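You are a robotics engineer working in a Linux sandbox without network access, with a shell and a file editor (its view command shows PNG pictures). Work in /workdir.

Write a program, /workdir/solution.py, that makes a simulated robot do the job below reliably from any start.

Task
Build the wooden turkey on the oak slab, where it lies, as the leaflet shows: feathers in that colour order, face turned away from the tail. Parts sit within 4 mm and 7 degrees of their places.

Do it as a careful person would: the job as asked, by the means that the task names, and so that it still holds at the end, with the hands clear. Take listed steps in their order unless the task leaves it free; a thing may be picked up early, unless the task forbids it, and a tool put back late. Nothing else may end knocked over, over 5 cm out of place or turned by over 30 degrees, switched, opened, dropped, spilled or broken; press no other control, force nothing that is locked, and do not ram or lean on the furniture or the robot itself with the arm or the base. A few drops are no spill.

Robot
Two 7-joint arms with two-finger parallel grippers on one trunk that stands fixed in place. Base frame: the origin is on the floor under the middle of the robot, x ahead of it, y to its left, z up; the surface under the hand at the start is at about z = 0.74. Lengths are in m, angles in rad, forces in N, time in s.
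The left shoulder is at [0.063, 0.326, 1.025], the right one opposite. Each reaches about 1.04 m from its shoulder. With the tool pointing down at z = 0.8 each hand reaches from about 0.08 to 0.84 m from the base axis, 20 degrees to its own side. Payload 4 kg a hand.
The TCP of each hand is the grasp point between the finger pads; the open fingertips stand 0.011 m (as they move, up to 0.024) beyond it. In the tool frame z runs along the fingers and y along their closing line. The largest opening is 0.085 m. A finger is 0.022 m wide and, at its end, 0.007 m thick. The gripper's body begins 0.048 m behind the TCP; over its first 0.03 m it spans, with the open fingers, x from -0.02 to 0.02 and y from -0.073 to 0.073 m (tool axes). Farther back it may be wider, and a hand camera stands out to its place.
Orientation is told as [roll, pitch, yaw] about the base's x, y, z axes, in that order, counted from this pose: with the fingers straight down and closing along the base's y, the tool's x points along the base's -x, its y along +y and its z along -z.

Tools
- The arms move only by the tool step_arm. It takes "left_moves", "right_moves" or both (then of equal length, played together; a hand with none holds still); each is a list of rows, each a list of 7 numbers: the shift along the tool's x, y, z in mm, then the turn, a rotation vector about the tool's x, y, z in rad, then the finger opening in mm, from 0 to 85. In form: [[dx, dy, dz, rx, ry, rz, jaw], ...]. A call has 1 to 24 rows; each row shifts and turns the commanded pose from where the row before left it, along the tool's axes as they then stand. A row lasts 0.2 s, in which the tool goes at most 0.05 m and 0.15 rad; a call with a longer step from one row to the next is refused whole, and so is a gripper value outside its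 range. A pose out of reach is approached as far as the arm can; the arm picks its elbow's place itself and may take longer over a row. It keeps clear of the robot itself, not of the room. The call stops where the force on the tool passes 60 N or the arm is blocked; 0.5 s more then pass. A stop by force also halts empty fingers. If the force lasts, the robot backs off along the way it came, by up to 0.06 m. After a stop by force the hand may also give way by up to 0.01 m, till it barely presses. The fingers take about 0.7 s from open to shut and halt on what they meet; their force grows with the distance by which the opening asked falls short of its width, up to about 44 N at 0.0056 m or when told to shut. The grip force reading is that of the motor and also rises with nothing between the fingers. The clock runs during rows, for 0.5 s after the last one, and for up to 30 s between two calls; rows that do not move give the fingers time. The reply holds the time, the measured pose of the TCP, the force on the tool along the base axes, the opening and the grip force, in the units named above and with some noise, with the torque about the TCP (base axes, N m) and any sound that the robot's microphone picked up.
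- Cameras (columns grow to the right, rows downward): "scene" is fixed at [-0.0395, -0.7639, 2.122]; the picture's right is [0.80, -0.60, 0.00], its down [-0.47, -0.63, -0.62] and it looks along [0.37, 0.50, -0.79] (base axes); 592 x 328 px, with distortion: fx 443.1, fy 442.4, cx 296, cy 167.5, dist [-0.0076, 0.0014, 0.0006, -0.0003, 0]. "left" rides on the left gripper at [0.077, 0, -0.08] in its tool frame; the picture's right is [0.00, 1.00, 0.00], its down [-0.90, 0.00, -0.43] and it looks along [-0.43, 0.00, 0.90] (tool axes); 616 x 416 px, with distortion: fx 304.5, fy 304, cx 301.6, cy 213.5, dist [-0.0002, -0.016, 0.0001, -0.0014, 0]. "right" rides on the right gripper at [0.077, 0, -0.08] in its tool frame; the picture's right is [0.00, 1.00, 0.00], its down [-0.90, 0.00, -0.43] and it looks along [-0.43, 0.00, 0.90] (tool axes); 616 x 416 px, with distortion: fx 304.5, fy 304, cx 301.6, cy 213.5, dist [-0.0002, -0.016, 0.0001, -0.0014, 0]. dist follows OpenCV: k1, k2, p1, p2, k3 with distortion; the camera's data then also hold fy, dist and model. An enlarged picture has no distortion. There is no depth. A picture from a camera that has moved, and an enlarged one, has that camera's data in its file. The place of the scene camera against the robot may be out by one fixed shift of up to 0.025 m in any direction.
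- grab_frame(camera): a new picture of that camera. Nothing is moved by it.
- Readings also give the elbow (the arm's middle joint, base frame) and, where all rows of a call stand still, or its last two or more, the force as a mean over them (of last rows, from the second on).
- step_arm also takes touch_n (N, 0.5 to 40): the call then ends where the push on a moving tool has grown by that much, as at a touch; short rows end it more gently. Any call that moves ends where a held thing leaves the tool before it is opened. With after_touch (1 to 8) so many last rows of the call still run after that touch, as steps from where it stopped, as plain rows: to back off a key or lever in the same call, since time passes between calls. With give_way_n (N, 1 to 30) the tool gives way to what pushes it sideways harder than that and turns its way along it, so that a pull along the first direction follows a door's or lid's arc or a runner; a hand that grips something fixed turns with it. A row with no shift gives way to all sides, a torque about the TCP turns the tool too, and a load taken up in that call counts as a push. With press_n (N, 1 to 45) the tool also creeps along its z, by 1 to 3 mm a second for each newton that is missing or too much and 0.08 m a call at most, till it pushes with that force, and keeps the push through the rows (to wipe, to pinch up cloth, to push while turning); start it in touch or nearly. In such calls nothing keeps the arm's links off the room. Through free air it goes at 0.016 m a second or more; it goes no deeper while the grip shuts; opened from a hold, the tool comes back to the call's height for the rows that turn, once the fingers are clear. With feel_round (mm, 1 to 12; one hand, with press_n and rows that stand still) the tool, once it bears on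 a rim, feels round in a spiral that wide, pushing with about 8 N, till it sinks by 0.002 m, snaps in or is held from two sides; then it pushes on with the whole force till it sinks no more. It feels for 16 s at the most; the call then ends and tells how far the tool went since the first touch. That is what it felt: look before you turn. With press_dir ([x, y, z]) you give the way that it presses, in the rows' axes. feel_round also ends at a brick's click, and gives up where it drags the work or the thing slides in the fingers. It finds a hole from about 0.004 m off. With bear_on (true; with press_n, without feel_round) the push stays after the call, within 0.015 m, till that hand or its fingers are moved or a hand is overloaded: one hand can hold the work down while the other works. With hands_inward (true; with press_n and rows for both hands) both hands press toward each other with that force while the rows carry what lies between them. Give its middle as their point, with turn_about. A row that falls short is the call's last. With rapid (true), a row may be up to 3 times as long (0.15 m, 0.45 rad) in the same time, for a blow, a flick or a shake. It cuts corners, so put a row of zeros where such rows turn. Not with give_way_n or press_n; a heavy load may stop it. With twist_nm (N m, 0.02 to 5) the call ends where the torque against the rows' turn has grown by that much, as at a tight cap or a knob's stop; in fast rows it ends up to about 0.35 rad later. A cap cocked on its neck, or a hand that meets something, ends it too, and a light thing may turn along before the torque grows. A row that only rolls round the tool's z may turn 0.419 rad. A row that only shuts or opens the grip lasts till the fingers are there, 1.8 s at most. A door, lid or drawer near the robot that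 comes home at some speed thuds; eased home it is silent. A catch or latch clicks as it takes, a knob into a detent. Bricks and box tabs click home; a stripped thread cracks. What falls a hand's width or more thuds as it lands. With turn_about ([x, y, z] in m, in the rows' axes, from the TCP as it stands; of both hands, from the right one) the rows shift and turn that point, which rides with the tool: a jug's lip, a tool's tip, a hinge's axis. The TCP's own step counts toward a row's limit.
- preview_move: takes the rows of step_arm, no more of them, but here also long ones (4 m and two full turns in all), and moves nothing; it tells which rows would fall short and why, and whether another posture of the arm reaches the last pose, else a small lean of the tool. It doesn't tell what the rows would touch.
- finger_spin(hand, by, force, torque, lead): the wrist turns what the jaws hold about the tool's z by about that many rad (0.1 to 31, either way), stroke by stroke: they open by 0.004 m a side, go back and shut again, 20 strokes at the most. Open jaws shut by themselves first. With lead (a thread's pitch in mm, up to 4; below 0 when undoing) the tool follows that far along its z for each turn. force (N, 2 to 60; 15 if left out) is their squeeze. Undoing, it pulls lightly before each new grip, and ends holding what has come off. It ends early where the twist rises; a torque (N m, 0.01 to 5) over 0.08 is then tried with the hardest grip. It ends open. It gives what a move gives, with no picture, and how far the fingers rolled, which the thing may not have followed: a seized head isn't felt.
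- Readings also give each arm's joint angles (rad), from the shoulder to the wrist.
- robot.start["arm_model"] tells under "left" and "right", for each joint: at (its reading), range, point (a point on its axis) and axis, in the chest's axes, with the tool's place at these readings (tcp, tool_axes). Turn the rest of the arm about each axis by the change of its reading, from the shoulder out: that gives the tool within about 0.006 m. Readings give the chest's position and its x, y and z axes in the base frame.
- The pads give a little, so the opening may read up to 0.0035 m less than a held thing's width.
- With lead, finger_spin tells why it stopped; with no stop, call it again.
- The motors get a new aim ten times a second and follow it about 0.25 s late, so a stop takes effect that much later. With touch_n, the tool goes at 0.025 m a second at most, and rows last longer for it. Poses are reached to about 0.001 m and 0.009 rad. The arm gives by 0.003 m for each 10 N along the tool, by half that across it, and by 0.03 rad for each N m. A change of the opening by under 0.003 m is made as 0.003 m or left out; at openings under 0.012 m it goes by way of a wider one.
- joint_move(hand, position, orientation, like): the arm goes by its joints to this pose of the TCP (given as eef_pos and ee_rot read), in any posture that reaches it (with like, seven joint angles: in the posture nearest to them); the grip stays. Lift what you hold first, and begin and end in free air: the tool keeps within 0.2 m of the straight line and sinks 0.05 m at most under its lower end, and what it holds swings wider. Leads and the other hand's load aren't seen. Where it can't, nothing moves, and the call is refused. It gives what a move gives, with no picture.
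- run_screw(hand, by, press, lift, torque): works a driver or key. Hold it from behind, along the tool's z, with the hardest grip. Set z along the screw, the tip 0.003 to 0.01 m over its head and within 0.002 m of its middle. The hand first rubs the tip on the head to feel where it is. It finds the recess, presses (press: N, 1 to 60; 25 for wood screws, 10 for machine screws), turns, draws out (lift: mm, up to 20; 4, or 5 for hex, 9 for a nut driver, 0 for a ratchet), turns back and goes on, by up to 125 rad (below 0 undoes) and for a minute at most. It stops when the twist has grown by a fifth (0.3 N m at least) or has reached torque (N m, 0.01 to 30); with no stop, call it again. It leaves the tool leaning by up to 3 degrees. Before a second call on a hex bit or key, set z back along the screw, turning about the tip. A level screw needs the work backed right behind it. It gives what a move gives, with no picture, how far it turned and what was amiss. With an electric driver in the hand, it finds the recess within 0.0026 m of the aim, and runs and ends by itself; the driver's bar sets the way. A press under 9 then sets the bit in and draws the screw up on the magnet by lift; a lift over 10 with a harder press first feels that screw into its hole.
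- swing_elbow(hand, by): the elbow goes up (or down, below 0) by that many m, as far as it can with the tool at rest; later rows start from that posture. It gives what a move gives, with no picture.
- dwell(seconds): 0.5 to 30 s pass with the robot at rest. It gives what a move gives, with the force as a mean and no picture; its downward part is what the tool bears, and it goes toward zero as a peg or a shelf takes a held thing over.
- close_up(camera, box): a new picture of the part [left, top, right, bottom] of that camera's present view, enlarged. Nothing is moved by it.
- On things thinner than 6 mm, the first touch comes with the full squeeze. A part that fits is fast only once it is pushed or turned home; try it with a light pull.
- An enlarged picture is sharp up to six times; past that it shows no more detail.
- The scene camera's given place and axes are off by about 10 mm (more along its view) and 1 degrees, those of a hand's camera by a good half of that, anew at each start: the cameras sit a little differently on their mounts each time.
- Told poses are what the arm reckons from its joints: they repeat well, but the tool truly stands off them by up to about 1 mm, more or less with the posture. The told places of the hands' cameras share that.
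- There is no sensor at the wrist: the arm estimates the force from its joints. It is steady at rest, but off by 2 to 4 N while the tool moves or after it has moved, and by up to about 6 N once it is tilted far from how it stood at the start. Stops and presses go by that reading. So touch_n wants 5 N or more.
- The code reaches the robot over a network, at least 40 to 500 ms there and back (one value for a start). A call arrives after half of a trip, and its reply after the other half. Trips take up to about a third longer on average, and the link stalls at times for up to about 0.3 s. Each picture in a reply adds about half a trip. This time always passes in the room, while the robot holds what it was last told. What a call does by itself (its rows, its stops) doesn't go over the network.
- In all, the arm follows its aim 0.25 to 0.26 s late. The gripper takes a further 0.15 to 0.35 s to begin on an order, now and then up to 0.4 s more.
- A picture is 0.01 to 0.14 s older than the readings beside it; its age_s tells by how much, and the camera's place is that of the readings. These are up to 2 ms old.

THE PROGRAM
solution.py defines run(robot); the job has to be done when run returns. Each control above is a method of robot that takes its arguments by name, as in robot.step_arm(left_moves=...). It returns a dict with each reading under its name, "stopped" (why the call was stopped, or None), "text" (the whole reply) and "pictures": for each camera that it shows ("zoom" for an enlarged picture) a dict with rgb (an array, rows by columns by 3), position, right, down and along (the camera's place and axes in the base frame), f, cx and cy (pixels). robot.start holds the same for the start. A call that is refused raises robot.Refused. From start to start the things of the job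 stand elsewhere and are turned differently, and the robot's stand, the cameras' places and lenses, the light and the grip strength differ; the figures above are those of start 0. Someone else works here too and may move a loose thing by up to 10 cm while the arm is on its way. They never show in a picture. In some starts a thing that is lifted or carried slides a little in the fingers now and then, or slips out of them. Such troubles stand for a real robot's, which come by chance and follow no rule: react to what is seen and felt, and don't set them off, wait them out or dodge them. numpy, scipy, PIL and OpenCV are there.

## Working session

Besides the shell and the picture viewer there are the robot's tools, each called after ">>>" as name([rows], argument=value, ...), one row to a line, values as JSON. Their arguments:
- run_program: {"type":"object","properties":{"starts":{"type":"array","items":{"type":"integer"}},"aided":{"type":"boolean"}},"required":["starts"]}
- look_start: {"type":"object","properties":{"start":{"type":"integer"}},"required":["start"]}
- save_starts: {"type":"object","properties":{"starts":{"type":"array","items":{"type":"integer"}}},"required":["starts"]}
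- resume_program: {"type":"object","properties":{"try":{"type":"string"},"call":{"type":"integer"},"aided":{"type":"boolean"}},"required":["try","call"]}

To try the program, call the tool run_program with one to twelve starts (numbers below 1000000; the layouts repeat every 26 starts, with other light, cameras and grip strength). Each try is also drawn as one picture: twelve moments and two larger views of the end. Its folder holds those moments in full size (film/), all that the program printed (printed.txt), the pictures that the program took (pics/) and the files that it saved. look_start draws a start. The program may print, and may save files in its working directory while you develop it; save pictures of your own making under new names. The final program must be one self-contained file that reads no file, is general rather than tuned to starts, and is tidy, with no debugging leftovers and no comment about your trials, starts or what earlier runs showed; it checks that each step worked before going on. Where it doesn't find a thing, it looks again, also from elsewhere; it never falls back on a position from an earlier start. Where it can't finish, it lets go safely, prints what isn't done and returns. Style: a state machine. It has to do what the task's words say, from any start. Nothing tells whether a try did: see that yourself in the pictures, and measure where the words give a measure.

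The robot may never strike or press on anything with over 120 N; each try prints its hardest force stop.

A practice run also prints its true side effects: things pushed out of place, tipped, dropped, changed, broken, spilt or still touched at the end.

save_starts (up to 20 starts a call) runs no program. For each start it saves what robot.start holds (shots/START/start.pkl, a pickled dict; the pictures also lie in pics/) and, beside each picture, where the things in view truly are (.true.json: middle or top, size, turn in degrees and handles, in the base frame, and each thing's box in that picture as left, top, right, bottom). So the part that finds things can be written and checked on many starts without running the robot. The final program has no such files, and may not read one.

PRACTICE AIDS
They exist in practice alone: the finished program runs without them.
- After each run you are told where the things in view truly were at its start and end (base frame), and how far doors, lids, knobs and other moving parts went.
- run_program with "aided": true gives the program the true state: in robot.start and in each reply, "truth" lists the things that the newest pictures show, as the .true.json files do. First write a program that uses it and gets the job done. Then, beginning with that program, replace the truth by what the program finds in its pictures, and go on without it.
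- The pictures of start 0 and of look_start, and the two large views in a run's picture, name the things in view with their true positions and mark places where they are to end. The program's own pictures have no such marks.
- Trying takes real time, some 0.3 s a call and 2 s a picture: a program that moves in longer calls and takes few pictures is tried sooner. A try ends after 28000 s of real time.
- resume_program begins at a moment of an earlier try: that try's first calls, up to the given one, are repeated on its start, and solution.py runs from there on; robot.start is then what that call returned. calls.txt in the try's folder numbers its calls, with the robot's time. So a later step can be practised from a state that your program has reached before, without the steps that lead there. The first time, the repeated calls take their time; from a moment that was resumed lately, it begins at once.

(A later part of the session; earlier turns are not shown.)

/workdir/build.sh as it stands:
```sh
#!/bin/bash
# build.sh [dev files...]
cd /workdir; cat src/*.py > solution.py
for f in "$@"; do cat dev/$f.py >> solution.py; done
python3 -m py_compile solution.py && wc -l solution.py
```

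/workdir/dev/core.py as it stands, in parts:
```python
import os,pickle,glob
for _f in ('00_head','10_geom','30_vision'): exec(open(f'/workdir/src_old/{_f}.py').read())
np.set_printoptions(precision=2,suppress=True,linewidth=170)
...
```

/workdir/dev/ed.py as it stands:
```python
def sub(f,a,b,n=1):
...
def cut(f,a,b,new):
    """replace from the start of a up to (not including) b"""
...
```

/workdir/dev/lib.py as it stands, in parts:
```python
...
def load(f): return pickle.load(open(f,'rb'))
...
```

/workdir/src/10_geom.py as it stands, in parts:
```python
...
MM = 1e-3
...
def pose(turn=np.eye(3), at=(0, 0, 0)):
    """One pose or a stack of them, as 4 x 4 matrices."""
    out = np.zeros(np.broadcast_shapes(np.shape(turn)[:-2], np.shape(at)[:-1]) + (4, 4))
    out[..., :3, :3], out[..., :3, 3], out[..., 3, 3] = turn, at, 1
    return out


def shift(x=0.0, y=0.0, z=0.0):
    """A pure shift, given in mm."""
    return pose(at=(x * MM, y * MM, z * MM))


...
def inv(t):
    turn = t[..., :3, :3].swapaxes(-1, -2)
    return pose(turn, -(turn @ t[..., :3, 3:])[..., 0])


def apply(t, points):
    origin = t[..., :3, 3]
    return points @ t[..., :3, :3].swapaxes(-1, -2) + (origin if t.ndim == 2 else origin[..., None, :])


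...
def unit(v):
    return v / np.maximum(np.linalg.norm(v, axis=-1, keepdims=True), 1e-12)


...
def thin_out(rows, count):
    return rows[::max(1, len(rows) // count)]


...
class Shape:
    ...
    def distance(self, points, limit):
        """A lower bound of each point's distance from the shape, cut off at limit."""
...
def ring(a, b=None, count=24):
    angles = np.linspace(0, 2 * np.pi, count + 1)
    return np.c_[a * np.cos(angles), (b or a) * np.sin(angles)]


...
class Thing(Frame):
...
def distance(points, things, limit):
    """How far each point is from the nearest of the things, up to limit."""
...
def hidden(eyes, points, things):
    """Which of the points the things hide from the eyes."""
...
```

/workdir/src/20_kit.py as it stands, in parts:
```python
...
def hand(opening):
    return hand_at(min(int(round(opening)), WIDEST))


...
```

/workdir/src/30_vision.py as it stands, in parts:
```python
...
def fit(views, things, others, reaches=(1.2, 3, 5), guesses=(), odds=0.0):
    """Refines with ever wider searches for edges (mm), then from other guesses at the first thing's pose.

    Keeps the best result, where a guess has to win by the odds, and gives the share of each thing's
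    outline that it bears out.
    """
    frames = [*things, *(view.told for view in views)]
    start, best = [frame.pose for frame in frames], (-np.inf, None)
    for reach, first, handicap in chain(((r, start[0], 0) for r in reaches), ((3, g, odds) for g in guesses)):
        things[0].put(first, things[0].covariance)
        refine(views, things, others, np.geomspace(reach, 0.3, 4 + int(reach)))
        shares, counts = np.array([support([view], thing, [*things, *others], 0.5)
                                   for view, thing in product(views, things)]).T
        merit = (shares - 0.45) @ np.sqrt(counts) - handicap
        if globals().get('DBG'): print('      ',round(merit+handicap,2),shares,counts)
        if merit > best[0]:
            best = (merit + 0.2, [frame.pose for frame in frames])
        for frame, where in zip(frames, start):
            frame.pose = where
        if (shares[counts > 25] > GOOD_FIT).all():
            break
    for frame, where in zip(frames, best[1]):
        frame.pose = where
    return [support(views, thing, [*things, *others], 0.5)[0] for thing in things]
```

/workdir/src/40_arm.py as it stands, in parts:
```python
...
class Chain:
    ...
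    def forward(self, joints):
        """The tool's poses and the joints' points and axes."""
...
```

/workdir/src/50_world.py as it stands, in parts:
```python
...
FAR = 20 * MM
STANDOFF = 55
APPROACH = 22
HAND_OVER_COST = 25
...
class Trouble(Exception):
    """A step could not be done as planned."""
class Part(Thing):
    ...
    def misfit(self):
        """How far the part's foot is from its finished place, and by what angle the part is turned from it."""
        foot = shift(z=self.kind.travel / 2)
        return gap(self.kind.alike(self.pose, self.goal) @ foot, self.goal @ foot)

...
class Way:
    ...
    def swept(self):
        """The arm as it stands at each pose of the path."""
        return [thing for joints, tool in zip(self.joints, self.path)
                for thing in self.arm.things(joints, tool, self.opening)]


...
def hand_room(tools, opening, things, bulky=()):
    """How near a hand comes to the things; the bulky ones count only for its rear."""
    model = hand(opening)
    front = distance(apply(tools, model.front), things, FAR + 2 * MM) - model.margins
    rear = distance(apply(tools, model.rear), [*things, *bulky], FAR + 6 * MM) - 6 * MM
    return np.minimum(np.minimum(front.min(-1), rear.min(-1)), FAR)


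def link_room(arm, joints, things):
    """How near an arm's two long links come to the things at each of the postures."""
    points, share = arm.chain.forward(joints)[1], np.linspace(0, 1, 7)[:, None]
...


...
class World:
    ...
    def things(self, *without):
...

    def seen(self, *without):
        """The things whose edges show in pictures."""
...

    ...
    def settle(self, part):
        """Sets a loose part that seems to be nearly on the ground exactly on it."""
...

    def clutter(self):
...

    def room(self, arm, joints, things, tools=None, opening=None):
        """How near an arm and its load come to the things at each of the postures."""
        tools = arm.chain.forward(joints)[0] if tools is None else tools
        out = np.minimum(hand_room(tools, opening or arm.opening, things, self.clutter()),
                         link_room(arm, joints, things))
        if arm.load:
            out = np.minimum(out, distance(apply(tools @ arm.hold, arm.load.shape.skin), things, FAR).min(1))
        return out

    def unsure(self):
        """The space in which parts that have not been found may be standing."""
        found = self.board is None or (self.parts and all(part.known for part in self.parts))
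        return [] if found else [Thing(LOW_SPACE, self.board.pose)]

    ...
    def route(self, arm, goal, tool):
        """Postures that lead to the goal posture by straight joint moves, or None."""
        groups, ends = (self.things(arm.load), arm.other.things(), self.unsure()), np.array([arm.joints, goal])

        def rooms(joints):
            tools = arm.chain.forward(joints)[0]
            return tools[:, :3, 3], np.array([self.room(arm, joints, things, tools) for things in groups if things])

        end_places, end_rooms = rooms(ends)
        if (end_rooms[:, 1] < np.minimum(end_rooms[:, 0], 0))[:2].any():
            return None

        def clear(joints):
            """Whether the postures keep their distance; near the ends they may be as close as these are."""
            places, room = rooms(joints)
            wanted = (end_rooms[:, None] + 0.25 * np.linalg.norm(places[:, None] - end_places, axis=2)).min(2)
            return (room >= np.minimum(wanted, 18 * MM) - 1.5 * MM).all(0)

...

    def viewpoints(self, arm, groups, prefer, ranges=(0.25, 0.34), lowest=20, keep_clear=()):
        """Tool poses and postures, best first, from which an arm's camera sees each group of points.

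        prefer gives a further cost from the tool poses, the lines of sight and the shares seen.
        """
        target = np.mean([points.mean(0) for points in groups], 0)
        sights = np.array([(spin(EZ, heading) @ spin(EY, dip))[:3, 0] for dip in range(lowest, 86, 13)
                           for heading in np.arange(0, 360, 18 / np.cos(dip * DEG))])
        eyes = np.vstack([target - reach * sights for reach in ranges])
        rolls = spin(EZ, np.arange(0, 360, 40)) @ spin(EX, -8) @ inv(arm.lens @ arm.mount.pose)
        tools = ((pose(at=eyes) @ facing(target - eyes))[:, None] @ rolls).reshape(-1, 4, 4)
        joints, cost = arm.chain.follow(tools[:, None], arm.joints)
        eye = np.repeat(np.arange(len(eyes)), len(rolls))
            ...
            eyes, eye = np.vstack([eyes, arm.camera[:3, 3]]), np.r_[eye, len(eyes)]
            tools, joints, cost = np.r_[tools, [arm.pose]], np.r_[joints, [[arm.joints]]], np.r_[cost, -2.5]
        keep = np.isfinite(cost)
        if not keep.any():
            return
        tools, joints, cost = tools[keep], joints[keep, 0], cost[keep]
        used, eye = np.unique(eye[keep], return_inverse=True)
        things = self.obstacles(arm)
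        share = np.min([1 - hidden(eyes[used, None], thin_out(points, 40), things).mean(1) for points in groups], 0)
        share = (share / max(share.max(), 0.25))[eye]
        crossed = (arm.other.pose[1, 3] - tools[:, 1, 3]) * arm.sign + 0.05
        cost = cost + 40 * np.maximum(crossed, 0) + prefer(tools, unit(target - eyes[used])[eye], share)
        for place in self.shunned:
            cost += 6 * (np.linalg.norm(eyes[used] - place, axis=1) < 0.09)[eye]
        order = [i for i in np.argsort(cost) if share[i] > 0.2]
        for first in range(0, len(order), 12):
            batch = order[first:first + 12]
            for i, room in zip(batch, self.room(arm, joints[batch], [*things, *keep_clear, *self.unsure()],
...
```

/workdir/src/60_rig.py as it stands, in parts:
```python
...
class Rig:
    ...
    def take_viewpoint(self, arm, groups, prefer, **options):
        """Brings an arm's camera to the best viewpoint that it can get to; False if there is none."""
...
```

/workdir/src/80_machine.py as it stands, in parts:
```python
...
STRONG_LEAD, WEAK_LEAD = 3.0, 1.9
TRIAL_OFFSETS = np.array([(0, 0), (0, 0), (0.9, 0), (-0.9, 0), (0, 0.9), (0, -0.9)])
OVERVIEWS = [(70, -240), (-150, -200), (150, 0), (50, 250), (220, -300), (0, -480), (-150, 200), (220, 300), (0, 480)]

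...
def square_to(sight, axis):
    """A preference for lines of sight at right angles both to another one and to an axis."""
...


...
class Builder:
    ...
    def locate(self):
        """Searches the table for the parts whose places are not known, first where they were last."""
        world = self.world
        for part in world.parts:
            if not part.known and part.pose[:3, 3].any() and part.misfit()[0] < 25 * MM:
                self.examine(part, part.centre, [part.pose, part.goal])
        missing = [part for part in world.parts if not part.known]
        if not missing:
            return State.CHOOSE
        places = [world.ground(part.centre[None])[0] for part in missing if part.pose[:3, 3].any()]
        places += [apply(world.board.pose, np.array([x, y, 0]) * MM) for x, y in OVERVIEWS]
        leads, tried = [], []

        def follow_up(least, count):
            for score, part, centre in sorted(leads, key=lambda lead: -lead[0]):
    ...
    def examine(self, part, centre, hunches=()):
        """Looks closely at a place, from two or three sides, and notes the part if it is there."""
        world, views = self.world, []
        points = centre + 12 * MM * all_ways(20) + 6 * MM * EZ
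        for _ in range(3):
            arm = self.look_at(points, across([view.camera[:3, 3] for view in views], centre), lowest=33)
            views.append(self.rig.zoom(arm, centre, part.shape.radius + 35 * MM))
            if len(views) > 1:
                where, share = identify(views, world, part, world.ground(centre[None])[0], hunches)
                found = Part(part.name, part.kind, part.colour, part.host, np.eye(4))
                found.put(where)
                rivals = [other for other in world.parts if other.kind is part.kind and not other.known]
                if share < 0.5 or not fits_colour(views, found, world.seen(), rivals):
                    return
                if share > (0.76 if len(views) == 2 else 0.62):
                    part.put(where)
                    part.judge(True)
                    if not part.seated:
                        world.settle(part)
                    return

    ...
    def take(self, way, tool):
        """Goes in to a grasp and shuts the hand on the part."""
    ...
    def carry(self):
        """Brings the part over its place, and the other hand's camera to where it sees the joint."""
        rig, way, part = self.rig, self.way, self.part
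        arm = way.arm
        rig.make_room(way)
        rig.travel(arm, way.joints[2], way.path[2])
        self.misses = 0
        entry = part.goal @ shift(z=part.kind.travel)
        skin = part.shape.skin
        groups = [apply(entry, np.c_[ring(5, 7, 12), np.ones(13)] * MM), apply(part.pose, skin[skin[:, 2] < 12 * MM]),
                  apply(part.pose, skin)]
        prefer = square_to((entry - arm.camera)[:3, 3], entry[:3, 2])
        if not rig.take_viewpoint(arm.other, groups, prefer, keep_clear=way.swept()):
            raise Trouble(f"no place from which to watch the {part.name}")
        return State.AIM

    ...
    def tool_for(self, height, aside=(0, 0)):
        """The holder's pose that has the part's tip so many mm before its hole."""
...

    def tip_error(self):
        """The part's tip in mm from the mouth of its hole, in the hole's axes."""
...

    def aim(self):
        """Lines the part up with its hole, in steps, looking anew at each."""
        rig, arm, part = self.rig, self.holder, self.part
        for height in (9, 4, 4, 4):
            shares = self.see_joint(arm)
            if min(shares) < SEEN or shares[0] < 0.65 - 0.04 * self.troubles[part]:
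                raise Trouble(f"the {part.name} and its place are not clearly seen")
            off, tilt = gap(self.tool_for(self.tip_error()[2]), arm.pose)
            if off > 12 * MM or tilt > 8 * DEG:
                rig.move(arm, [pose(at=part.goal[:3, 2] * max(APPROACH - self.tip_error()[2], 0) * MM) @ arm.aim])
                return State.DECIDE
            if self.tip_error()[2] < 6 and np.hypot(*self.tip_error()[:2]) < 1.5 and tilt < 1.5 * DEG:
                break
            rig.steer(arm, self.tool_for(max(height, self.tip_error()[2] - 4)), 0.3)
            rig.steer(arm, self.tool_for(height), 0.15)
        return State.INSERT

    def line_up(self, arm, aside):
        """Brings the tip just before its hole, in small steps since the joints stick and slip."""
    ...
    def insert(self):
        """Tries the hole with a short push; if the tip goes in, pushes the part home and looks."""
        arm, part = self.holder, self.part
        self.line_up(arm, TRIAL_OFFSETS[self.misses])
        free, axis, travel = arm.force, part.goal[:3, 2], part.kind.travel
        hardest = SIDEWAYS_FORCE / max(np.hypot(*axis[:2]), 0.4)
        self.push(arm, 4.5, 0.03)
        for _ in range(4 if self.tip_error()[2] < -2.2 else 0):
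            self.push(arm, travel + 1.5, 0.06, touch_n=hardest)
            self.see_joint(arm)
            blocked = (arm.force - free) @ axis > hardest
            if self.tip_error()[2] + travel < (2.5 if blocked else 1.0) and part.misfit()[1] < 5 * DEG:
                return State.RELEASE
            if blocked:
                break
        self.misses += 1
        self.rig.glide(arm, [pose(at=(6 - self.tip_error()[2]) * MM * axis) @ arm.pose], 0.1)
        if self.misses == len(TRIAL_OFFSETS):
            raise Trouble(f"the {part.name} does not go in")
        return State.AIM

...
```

```bash
cd /workdir && cat dev/ed.py py; cat > /tmp/e1.py <<'E'
from ed import *
sub('30_vision',"        if globals().get('DBG'): print('      ',round(merit+handicap,2),shares,counts)\n","")
sub('50_world',"APPROACH = 22","APPROACH = 38")
cut('50_world','    def room(self, arm, joints','    def unsure(self)','''    def rooms(self, arm, joints, things, tools, opening):
        """How near an arm's hand, its long links and its load each come to the things, at each of the postures."""
        out = [hand_room(tools, opening, things), link_room(arm, joints, things)]
        if arm.load:
            out.append(distance(apply(tools @ arm.hold, arm.load.shape.skin), things, FAR).min(1))
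        return np.array(out)

    def room(self, arm, joints, things, tools, opening=None):
        """How near an arm and its load come to the things or the clutter at each of the postures."""
        opening = opening or arm.opening
        return np.minimum(self.rooms(arm, joints, things, tools, opening).min(0),
                          hand_room(tools, opening, [], self.clutter()))

''')
cut('50_world','        groups, ends = (self.things(arm.load)','        def clear(joints)','''        (trunk, *things), ends = self.things(arm.load), np.array([arm.joints, goal])

        def rooms(joints):
            tools = arm.chain.forward(joints)[0]
            apart = [self.rooms(arm, joints, group, tools, arm.opening)
                     for group in (things, arm.other.things(), [trunk], self.unsure()) if group]
            return tools[:, :3, 3], np.vstack([*apart, hand_room(tools, arm.opening, [], self.clutter())])

        end_places, end_rooms = rooms(ends)
        if (end_rooms[:, 1] < np.minimum(end_rooms[:, 0], 0))[:6 if arm.load else 4].any():
            return None

''')
sub('80_machine',"""TRIAL_OFFSETS = np.array([(0, 0), (0, 0), (0.9, 0), (-0.9, 0), (0, 0.9), (0, -0.9)])
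""","""# Where a hole is tried, in mm along and across the watching camera's line of sight, along which it judges worst.
TRIALS = np.array([(0, 0), (0, 0), (-0.8, 0), (0.8, 0), (-1.5, 0), (1.5, 0), (0, 0.7), (0, -0.7), (-0.9, 0.7),
                   (0.9, -0.7), (-0.9, -0.7), (0.9, 0.7)])
""")
sub('80_machine',"""        self.line_up(arm, TRIAL_OFFSETS[self.misses])
""","""        x, y = unit((inv(part.goal) @ arm.other.camera)[:2, 3])
        self.line_up(arm, TRIALS[self.misses] @ [(x, y), (-y, x)])
""")
sub('80_machine',"len(TRIAL_OFFSETS)","len(TRIALS)")
sub('80_machine',"np.hypot(*self.tip_error()[:2]) < 1.5 and tilt","np.hypot(*self.tip_error()[:2]) < 2.5 and tilt")
sub('80_machine',"""            if self.tip_error()[2] < 6 and""","""            if self.tip_error()[2] < 7 and""")
sub('80_machine',"""            if not part.known and part.pose[:3, 3].any() and part.misfit()[0] < 25 * MM:
                self.examine(part, part.centre, [part.pose, part.goal])
""","""            if not part.known and part.misfit()[0] < 90 * MM:
                seats = [part.goal @ shift(z=share * part.kind.travel) for share in (0, 0.5, 1)]
                self.examine(part, apply(part.goal, part.shape.centre), [*seats, part.pose])
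""")
sub('80_machine',"""            world.settle(part)
        self.take(way, part.pose @ inv(planned) @ way.path[1])""","""            world.settle(part)
        self.take(way, part.pose @ inv(planned) @ way.path[1] @ shift(z=0 if upright else 1.5))""")
E
./py /tmp/e1.py; grep -n "\.room(" src/*.py; cat /tmp/bash_jobs.1000/08cfdf8a4f23/stdout | tail -22
```

```text
def sub(f,a,b,n=1):
    f='/workdir/src/'+f.removesuffix('.py')+'.py'; s=open(f).read(); assert s.count(a)>=1,(f,a); open(f,'w').write(s.replace(a,b) if n==0 else s.replace(a,b,n))
def cut(f,a,b,new):
    """replace from the start of a up to (not including) b"""
    f='/workdir/src/'+f.removesuffix('.py')+'.py'; s=open(f).read(); i=s.index(a); j=len(s) if b is None else s.index(b,i); open(f,'w').write(s[:i]+new+s[j:])
#!/bin/bash
PYTHONPATH=/workdir/dev:$PYTHONPATH exec python3 "$@"
src/50_world.py:321:            for i, room in zip(batch, self.room(arm, joints[batch], [*things, *keep_clear, *self.unsure()],
src/50_world.py:386:                   self.room(taker, take_joints[i], things + links, takes[i], opening).min()) > 15 * MM:
src/60_rig.py:136:        cost += 50 * (self.world.room(arm, joints[:, 0], keep_clear, tools) < 18 * MM)
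src/60_rig.py:155:        if self.world.room(arm, way.joints, arm.other.things(), way.path, way.opening).min() < 15 * MM:
    s=int(d.split('start')[1]); S=[m for k,m in marks(d) if m['parts'] and all(p[3] for p in m['parts'])][0]; R=Fake(start_of(s%26)); b=Builder(R); w=b.world; restore(w,S)
    for a in w.arms: a.aim=a.pose; a.jaw=85.
    if edit: edit(w)
    take=b.take
    def tk(way,tool): R.arms[way.arm.side].width=way.grasp.width; take(way,tool); log.append(f"{way.arm.side[0].upper()}w{way.grasp.width}z{way.grasp.tool[2,3]/MM:.0f}c{way.grasp.cost:.1f}t{np.degrees(np.arccos(min(1,-tool[2,2]))):.0f}")
    b.take=tk; st=State.CHOOSE; log=[]; t0=time.time(); last=None; tl=0
    def flush():
        if log and verbose: print(f'  {last.name}:',*log,f'{R.t-tl:.0f}s')
    while st not in(State.DONE,State.INSPECT):
        try:
            if st is State.INSERT: a=b.holder; b.rig.move(a,[b.tool_for(-b.part.kind.travel)]); st=State.RELEASE; log.append(f"-> t{np.degrees(np.arccos(min(1,-a.pose[2,2]))):.0f} watch{unit(b.part.pose[:3,3]-a.other.camera[:3,3]).round(1)}")
            if st is State.PICK and only and not any(k in b.part.name for k in only): b.part.pose=b.part.goal; b.part.seated=True; st=State.CHOOSE
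            st=getattr(b,st.name.lower())()
        except Trouble as e:
            log.append(f'TROUBLE {st.name} {e}'); b.part.pose=b.part.goal; b.part.seated=b.part.known=True
            for a in w.arms: a.load=None; R.arms[a.side].width=0
            st=State.CHOOSE
        if b.part is not last: flush(); log=[]; last=b.part; tl=R.t
        if len(log)>8: log.append('LOOP'); flush(); return
    print(d,'sim',round(R.t),'joint moves',R.jm,'cpu',round(time.time()-t0))
if __name__=='__main__':
    for d in sys.argv[1].split(','): dry(d,only=sys.argv[2].split(',') if len(sys.argv)>2 else None)
```

```bash
tail -22 /tmp/bash_jobs.1000/08cfdf8a4f23/stdout | cut -c1-100; cat /tmp/bash_jobs.1000/08cfdf8a4f23/stderr; top -bn1 | head -18
```

```text
    s=int(d.split('start')[1]); S=[m for k,m in marks(d) if m['parts'] and all(p[3] for p in m['part
    for a in w.arms: a.aim=a.pose; a.jaw=85.
    if edit: edit(w)
    take=b.take
    def tk(way,tool): R.arms[way.arm.side].width=way.grasp.width; take(way,tool); log.append(f"{way.
    b.take=tk; st=State.CHOOSE; log=[]; t0=time.time(); last=None; tl=0
    def flush():
        if log and verbose: print(f'  {last.name}:',*log,f'{R.t-tl:.0f}s')
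    while st not in(State.DONE,State.INSPECT):
        try:
            if st is State.INSERT: a=b.holder; b.rig.move(a,[b.tool_for(-b.part.kind.travel)]); st=S
            if st is State.PICK and only and not any(k in b.part.name for k in only): b.part.pose=b.
            st=getattr(b,st.name.lower())()
        except Trouble as e:
            log.append(f'TROUBLE {st.name} {e}'); b.part.pose=b.part.goal; b.part.seated=b.part.know
            for a in w.arms: a.load=None; R.arms[a.side].width=0
            st=State.CHOOSE
        if b.part is not last: flush(); log=[]; last=b.part; tl=R.t
        if len(log)>8: log.append('LOOP'); flush(); return
    print(d,'sim',round(R.t),'joint moves',R.jm,'cpu',round(time.time()-t0))
if __name__=='__main__':
    for d in sys.argv[1].split(','): dry(d,only=sys.argv[2].split(',') if len(sys.argv)>2 else None)
top - 23:54:29 up  6:18,  0 users,  load average: 14.53, 14.22, 10.81
Tasks: 92 total, 10 running, 82 sleep, 0 d-sleep, 0 stopped, 0 zombie
%Cpu(s): 98.1 us,  1.9 sy,  0.0 ni,  0.0 id,  0.0 wa,  0.0 hi,  0.0 si,  0.0 st 
MiB Mem :   3984.7 total,   2778.5 free,   1130.4 used,    324.0 buff/cache     
MiB Swap:      0.0 total,      0.0 free,      0.0 used.   2854.3 avail Mem 

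  PID USER      PR  NI    VIRT    RES    SHR S  %CPU  %MEM     TIME+ COMMAND
 6734 agent     20   0  604812 198256  19544 R  32.4   4.9   4:53.56 python3.13
 6731 agent     20   0  611736 208076  19252 R  27.8   5.1   4:58.13 python3.13
 6732 agent     20   0  625948 219896  19544 R  27.8   5.4   4:56.73 python3.13
 6733 agent     20   0  603756 192676  19544 R  27.8   4.7   4:55.42 python3.13
 6736 agent     20   0  605864 194920  19544 R  27.8   4.8   4:48.65 python3.13
 6735 agent     20   0  589496 179788  19540 R  23.2   4.4   5:02.37 python3.13
 6730 agent     20   0  602952 195424  19172 R  13.9   4.8   4:49.36 python3.13
 6737 agent     20   0  613632 208052  19544 R  13.9   5.1   4:58.50 python3.13
  440 root      20   0   21352  15640   5548 R   4.6   0.4   2:53.63 python3.13
    1 root      10 -10   66928  14324   9888 S   0.0   0.4   2:56.55 process_a+
    2 root      20   0       0      0      0 S   0.0   0.0   0:00.01 kthreadd
```

```bash
cd /workdir && kill -- -$(cat /tmp/bash_jobs.1000/08cfdf8a4f23/pid); sed -i 's/^PYTHONPATH/OMP_NUM_THREADS=1 OPENBLAS_NUM_THREADS=1 PYTHONPATH/' py; sleep 1; (timeout 500 ./py dev/sim.py 015_start19 > /tmp/s1.txt 2>&1 &) ; timeout 500 ./py dev/sim.py 015_start18 2>&1 | cut -c1-200; sleep 20; cat /tmp/s1.txt | cut -c1-200
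```

```text
  tail: Rw20z103c0.3t30 -> t30 watch[ 0.3 -0.8 -0.5] 35s
  red feather: Rw6z90c0.3t30 -> t30 watch[ 0.9 -0.1 -0.4] 36s
  orange feather: Rw6z91c0.2t15 -> t55 watch[ 0.9 -0.1 -0.5] 37s
  yellow feather: Lw6z91c0.2t15 -> t5 watch[ 0.8  0.3 -0.5] 37s
  green feather: Lw6z91c0.0t0 -> t0 watch[ 0.8  0.4 -0.5] 24s
  yellow feather: Lw6z91c0.0t0 -> t20 watch[ 0.8  0.4 -0.5] 24s
  orange feather: Lw6z91c0.2t15 -> t55 watch[ 0.7  0.5 -0.5] 25s
  red feather: Lw6z91c0.2t15 -> t75 watch[ 0.9  0.1 -0.5] 25s
  body: Rw84z72c2.0t0 -> t0 watch[-0.3 -0.8 -0.5] 41s
  pumpkin: Rw40z32c2.3t30 -> t30 watch[ 0.5 -0.7 -0.5] 32s
  wing: Rw6z73c2.2t15 -> t80 watch[ 0.8 -0.  -0.6] 26s
  wing: Lw6z73c2.2t15 -> t80 watch[ 0.8  0.2 -0.6] 42s
  head: Rw24z21c10.2t22 Lw41z67c1.7t103 -> t15 watch[-0.1  0.9 -0.5] 63s
  hat: Lw28z32c0.2t15 -> t15 watch[-0.4  0.8 -0.5] 31s
015_start18 sim 477 joint moves 10 cpu 100
  tail: Rw20z103c0.3t30 -> t30 watch[-0.4 -0.6 -0.7] 31s
  red feather: Rw6z90c0.3t30 -> t30 watch[-0.4 -0.4 -0.8] 35s
  orange feather: Rw6z91c0.2t15 -> t55 watch[ 0.8 -0.1 -0.6] 33s
  yellow feather: Rw6z91c0.2t15 -> t35 watch[ 0.9 -0.2 -0.5] 31s
  green feather: Lw6z91c0.0t0 -> t0 watch[ 0.7  0.  -0.7] 34s
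  yellow feather: Lw6z91c0.0t0 -> t20 watch[ 0.7  0.  -0.7] 24s
  orange feather: Lw6z91c0.2t15 -> t55 watch[ 0.7  0.1 -0.7] 27s
  red feather: Lw6z91c0.2t15 -> t75 watch[ 0.9  0.1 -0.5] 25s
  body: Rw84z67c3.0t45 -> t45 watch[ 0.5 -0.7 -0.5] 38s
  pumpkin: Rw40z34c2.2t15 -> t15 watch[ 0.5 -0.7 -0.5] 26s
  wing: Rw6z73c2.2t15 -> t80 watch[ 0.8 -0.1 -0.6] 44s
  wing: Lw36z57c3.3t30 -> t68 watch[ 0.2  0.3 -0.9] 41s
  head: Rw41z73c6.4t47 -> t21 watch[-0.  -0.8 -0.5] 42s
  hat: Lw28z32c0.0t0 -> t0 watch[-0.4  0.8 -0.5] 32s
015_start19 sim 464 joint moves 7 cpu 99
```

```bash
cd /workdir && cat > /tmp/e2.py <<'E'
from ed import *
cut('80_machine',"        entry = part.goal @ shift(z=part.kind.travel)\n        skin","            raise Trouble(f\"no place from which to watch",'''        entry, near = part.goal @ shift(z=part.kind.travel), self.tool_for(4)
        screens = [Thing(part.shape, near @ arm.hold), Thing(hand(arm.opening).shape, near)]
        skin = apply(screens[0].pose, part.shape.skin)
        groups = [apply(entry, np.c_[ring(5, 7, 12), np.ones(13)] * MM), skin[part.shape.skin[:, 2] < 12 * MM], skin]
        prefer = square_to((entry - arm.camera)[:3, 3], entry[:3, 2])
        if not rig.take_viewpoint(arm.other, groups, prefer, keep_clear=way.swept(), screens=screens):
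''')
sub('50_world',"lowest=20, keep_clear=()):","lowest=20, keep_clear=(), screens=()):")
sub('50_world',"""        prefer gives a further cost from the tool poses, the lines of sight and the shares seen.
""","""        prefer gives a further cost from the tool poses, the lines of sight and the shares seen; screens
        are things that will come into the view later.
""")
sub('50_world',"""        share = np.min([1 - hidden(eyes[used, None], thin_out(points, 40), things).mean(1) for points in groups], 0)
""","""        share = np.min([1 - hidden(eyes[used, None], thin_out(points, 40), [*things, *screens]).mean(1)
                        for points in groups], 0)
""")
E
./py /tmp/e2.py; (timeout 500 ./py dev/sim.py 015_start19 > /tmp/s1.txt 2>&1 &) ; timeout 500 ./py dev/sim.py 015_start18 2>&1 | cut -c1-200; sleep 10; cat /tmp/s1.txt | cut -c1-200; sed -i 's/get(.MAXT.,3)/get("MAXT",10)/' dev/trace.py; ./build.sh log trace
```

```text
  tail: Rw20z103c0.3t30 -> t30 watch[ 0.5 -0.7 -0.4] 37s
  red feather: Rw6z90c0.3t30 -> t30 watch[ 0.8  0.1 -0.6] 36s
  orange feather: Rw6z91c0.2t15 -> t55 watch[ 0.8  0.1 -0.6] 34s
  yellow feather: Lw6z91c0.2t15 -> t5 watch[ 0.7  0.3 -0.6] 33s
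  green feather: Lw6z91c0.0t0 -> t0 watch[ 0.7  0.4 -0.6] 24s
  yellow feather: Lw6z91c0.0t0 -> t20 watch[ 0.7  0.4 -0.6] 24s
  orange feather: Lw6z91c0.2t15 -> t55 watch[ 0.7  0.4 -0.6] 25s
  red feather: Lw6z91c0.2t15 -> t75 watch[ 0.8  0.2 -0.6] 24s
  body: Rw84z72c2.0t0 -> t0 watch[ 0.3 -0.9 -0.4] 37s
  pumpkin: Rw40z32c2.3t30 -> t30 watch[ 0.5 -0.7 -0.4] 30s
  wing: Rw6z73c2.2t15 -> t80 watch[ 0.8 -0.1 -0.6] 33s
  wing: Lw6z73c2.2t15 -> t80 watch[ 0.8  0.2 -0.6] 42s
  head: Rw24z21c10.2t22 Lw41z67c1.7t103 -> t15 watch[-0.1  0.9 -0.4] 63s
  hat: Lw28z32c0.2t15 -> t15 watch[-0.1  1.  -0.2] 27s
015_start18 sim 469 joint moves 10 cpu 98
  tail: Rw20z103c0.3t30 -> t30 watch[-0.3 -0.8 -0.4] 33s
  red feather: Rw6z90c0.3t30 -> t30 watch[-0.4 -0.4 -0.8] 35s
  orange feather: Rw6z91c0.2t15 -> t55 watch[ 0.8 -0.2 -0.6] 34s
  yellow feather: Rw6z91c0.2t15 -> t35 watch[ 0.9 -0.2 -0.4] 31s
  green feather: Lw6z91c0.0t0 -> t0 watch[ 0.8  0.  -0.6] 34s
  yellow feather: Lw6z91c0.0t0 -> t20 watch[ 0.8  0.1 -0.6] 24s
  orange feather: Lw6z91c0.2t15 -> t55 watch[ 0.8  0.1 -0.7] 26s
  red feather: Lw6z91c0.2t15 -> t75 watch[ 0.7  0.1 -0.7] 23s
  body: Rw84z67c3.0t45 -> t45 watch[ 0.3 -0.9 -0.4] 35s
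  pumpkin: Rw40z34c2.2t15 -> t15 watch[ 0.5 -0.7 -0.4] 27s
  wing: Rw6z73c2.2t15 -> t80 watch[ 0.8 -0.1 -0.6] 44s
  wing: Lw36z57c3.3t30 -> t68 watch[ 0.2  0.4 -0.9] 40s
  head: Rw41z73c6.4t47 -> t21 watch[-0.  -0.9 -0.4] 42s
  hat: Lw28z32c0.0t0 TROUBLE CARRY no place from which to watch the hat 19s
015_start19 sim 448 joint moves 6 cpu 101
2372 solution.py
```

```bash
cd /workdir && sed -i 's/self.tool_for(4)$/self.tool_for(APPROACH \/ 2)/' src/80_machine.py && grep -n "APPROACH" src/80_machine.py; (timeout 500 ./py dev/sim.py 015_start19 > /tmp/s1.txt 2>&1 &) ; timeout 500 ./py dev/sim.py 015_start5 2>&1 | cut -c1-200; sleep 10; cat /tmp/s1.txt | cut -c1-200; ./build.sh log trace
```

```text
367:        entry, near = part.goal @ shift(z=part.kind.travel), self.tool_for(APPROACH / 2)
412:                rig.move(arm, [pose(at=part.goal[:3, 2] * max(APPROACH - self.tip_error()[2], 0) * MM) @ arm.aim])
  tail: Rw20z103c0.3t30 -> t30 watch[-0.3 -0.8 -0.5] 38s
  red feather: Rw6z90c0.3t30 -> t30 watch[ 0.8 -0.1 -0.6] 40s
  orange feather: Rw6z91c0.2t15 -> t55 watch[ 0.8 -0.1 -0.6] 30s
  yellow feather: Rw6z91c0.2t15 -> t35 watch[ 0.9 -0.2 -0.5] 31s
  green feather: Lw6z91c0.0t0 -> t0 watch[ 0.8  0.  -0.6] 33s
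  yellow feather: Lw6z91c0.0t0 -> t20 watch[ 0.8  0.  -0.6] 24s
  orange feather: Lw6z91c0.2t15 -> t55 watch[ 0.8  0.1 -0.6] 28s
  red feather: Lw6z91c0.2t15 -> t75 watch[ 0.7  0.1 -0.7] 23s
  body: Lw84z72c2.0t0 -> t0 watch[ 0.2  0.9 -0.4] 33s
  pumpkin: Rw40z34c2.2t15 -> t15 watch[ 0.6 -0.5 -0.6] 38s
  wing: Rw6z73c2.2t15 -> t80 watch[ 0.8 -0.1 -0.6] 39s
  wing: Lw36z57c3.3t30 -> t69 watch[ 0.2  0.4 -0.9] 42s
  head: Rw20z28c5.8t13 Lw41z67c1.7t30 -> t15 watch[-0.1  0.9 -0.5] 53s
  hat: Lw28z32c0.0t0 -> t0 watch[-0.1  1.  -0.3] 24s
015_start5 sim 476 joint moves 12 cpu 132
  tail: Rw20z103c0.3t30 -> t30 watch[-0.3 -0.8 -0.5] 33s
  red feather: Rw6z90c0.3t30 -> t30 watch[-0.4 -0.4 -0.8] 35s
  orange feather: Rw6z91c0.2t15 -> t55 watch[ 0.8 -0.1 -0.6] 34s
  yellow feather: Rw6z91c0.2t15 -> t35 watch[ 0.9 -0.2 -0.5] 31s
  green feather: Lw6z91c0.0t0 -> t0 watch[ 0.8  0.  -0.7] 34s
  yellow feather: Lw6z91c0.0t0 -> t20 watch[ 0.7  0.1 -0.7] 24s
  orange feather: Lw6z91c0.2t15 -> t55 watch[ 0.7  0.1 -0.7] 27s
  red feather: Lw6z91c0.2t15 -> t75 watch[ 0.9  0.1 -0.4] 25s
  body: Rw84z67c3.0t45 -> t45 watch[ 0.5 -0.7 -0.5] 38s
  pumpkin: Rw40z34c2.2t15 -> t15 watch[ 0.5 -0.7 -0.5] 26s
  wing: Rw6z73c2.2t15 -> t80 watch[ 0.8 -0.1 -0.6] 44s
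  wing: Lw36z57c3.3t30 -> t68 watch[ 0.2  0.4 -0.9] 40s
  head: Rw41z73c6.4t47 -> t21 watch[-0.  -0.9 -0.5] 42s
  hat: Lw28z32c0.0t0 -> t0 watch[-0.4  0.8 -0.4] 32s
015_start19 sim 467 joint moves 7 cpu 121
2372 solution.py
```

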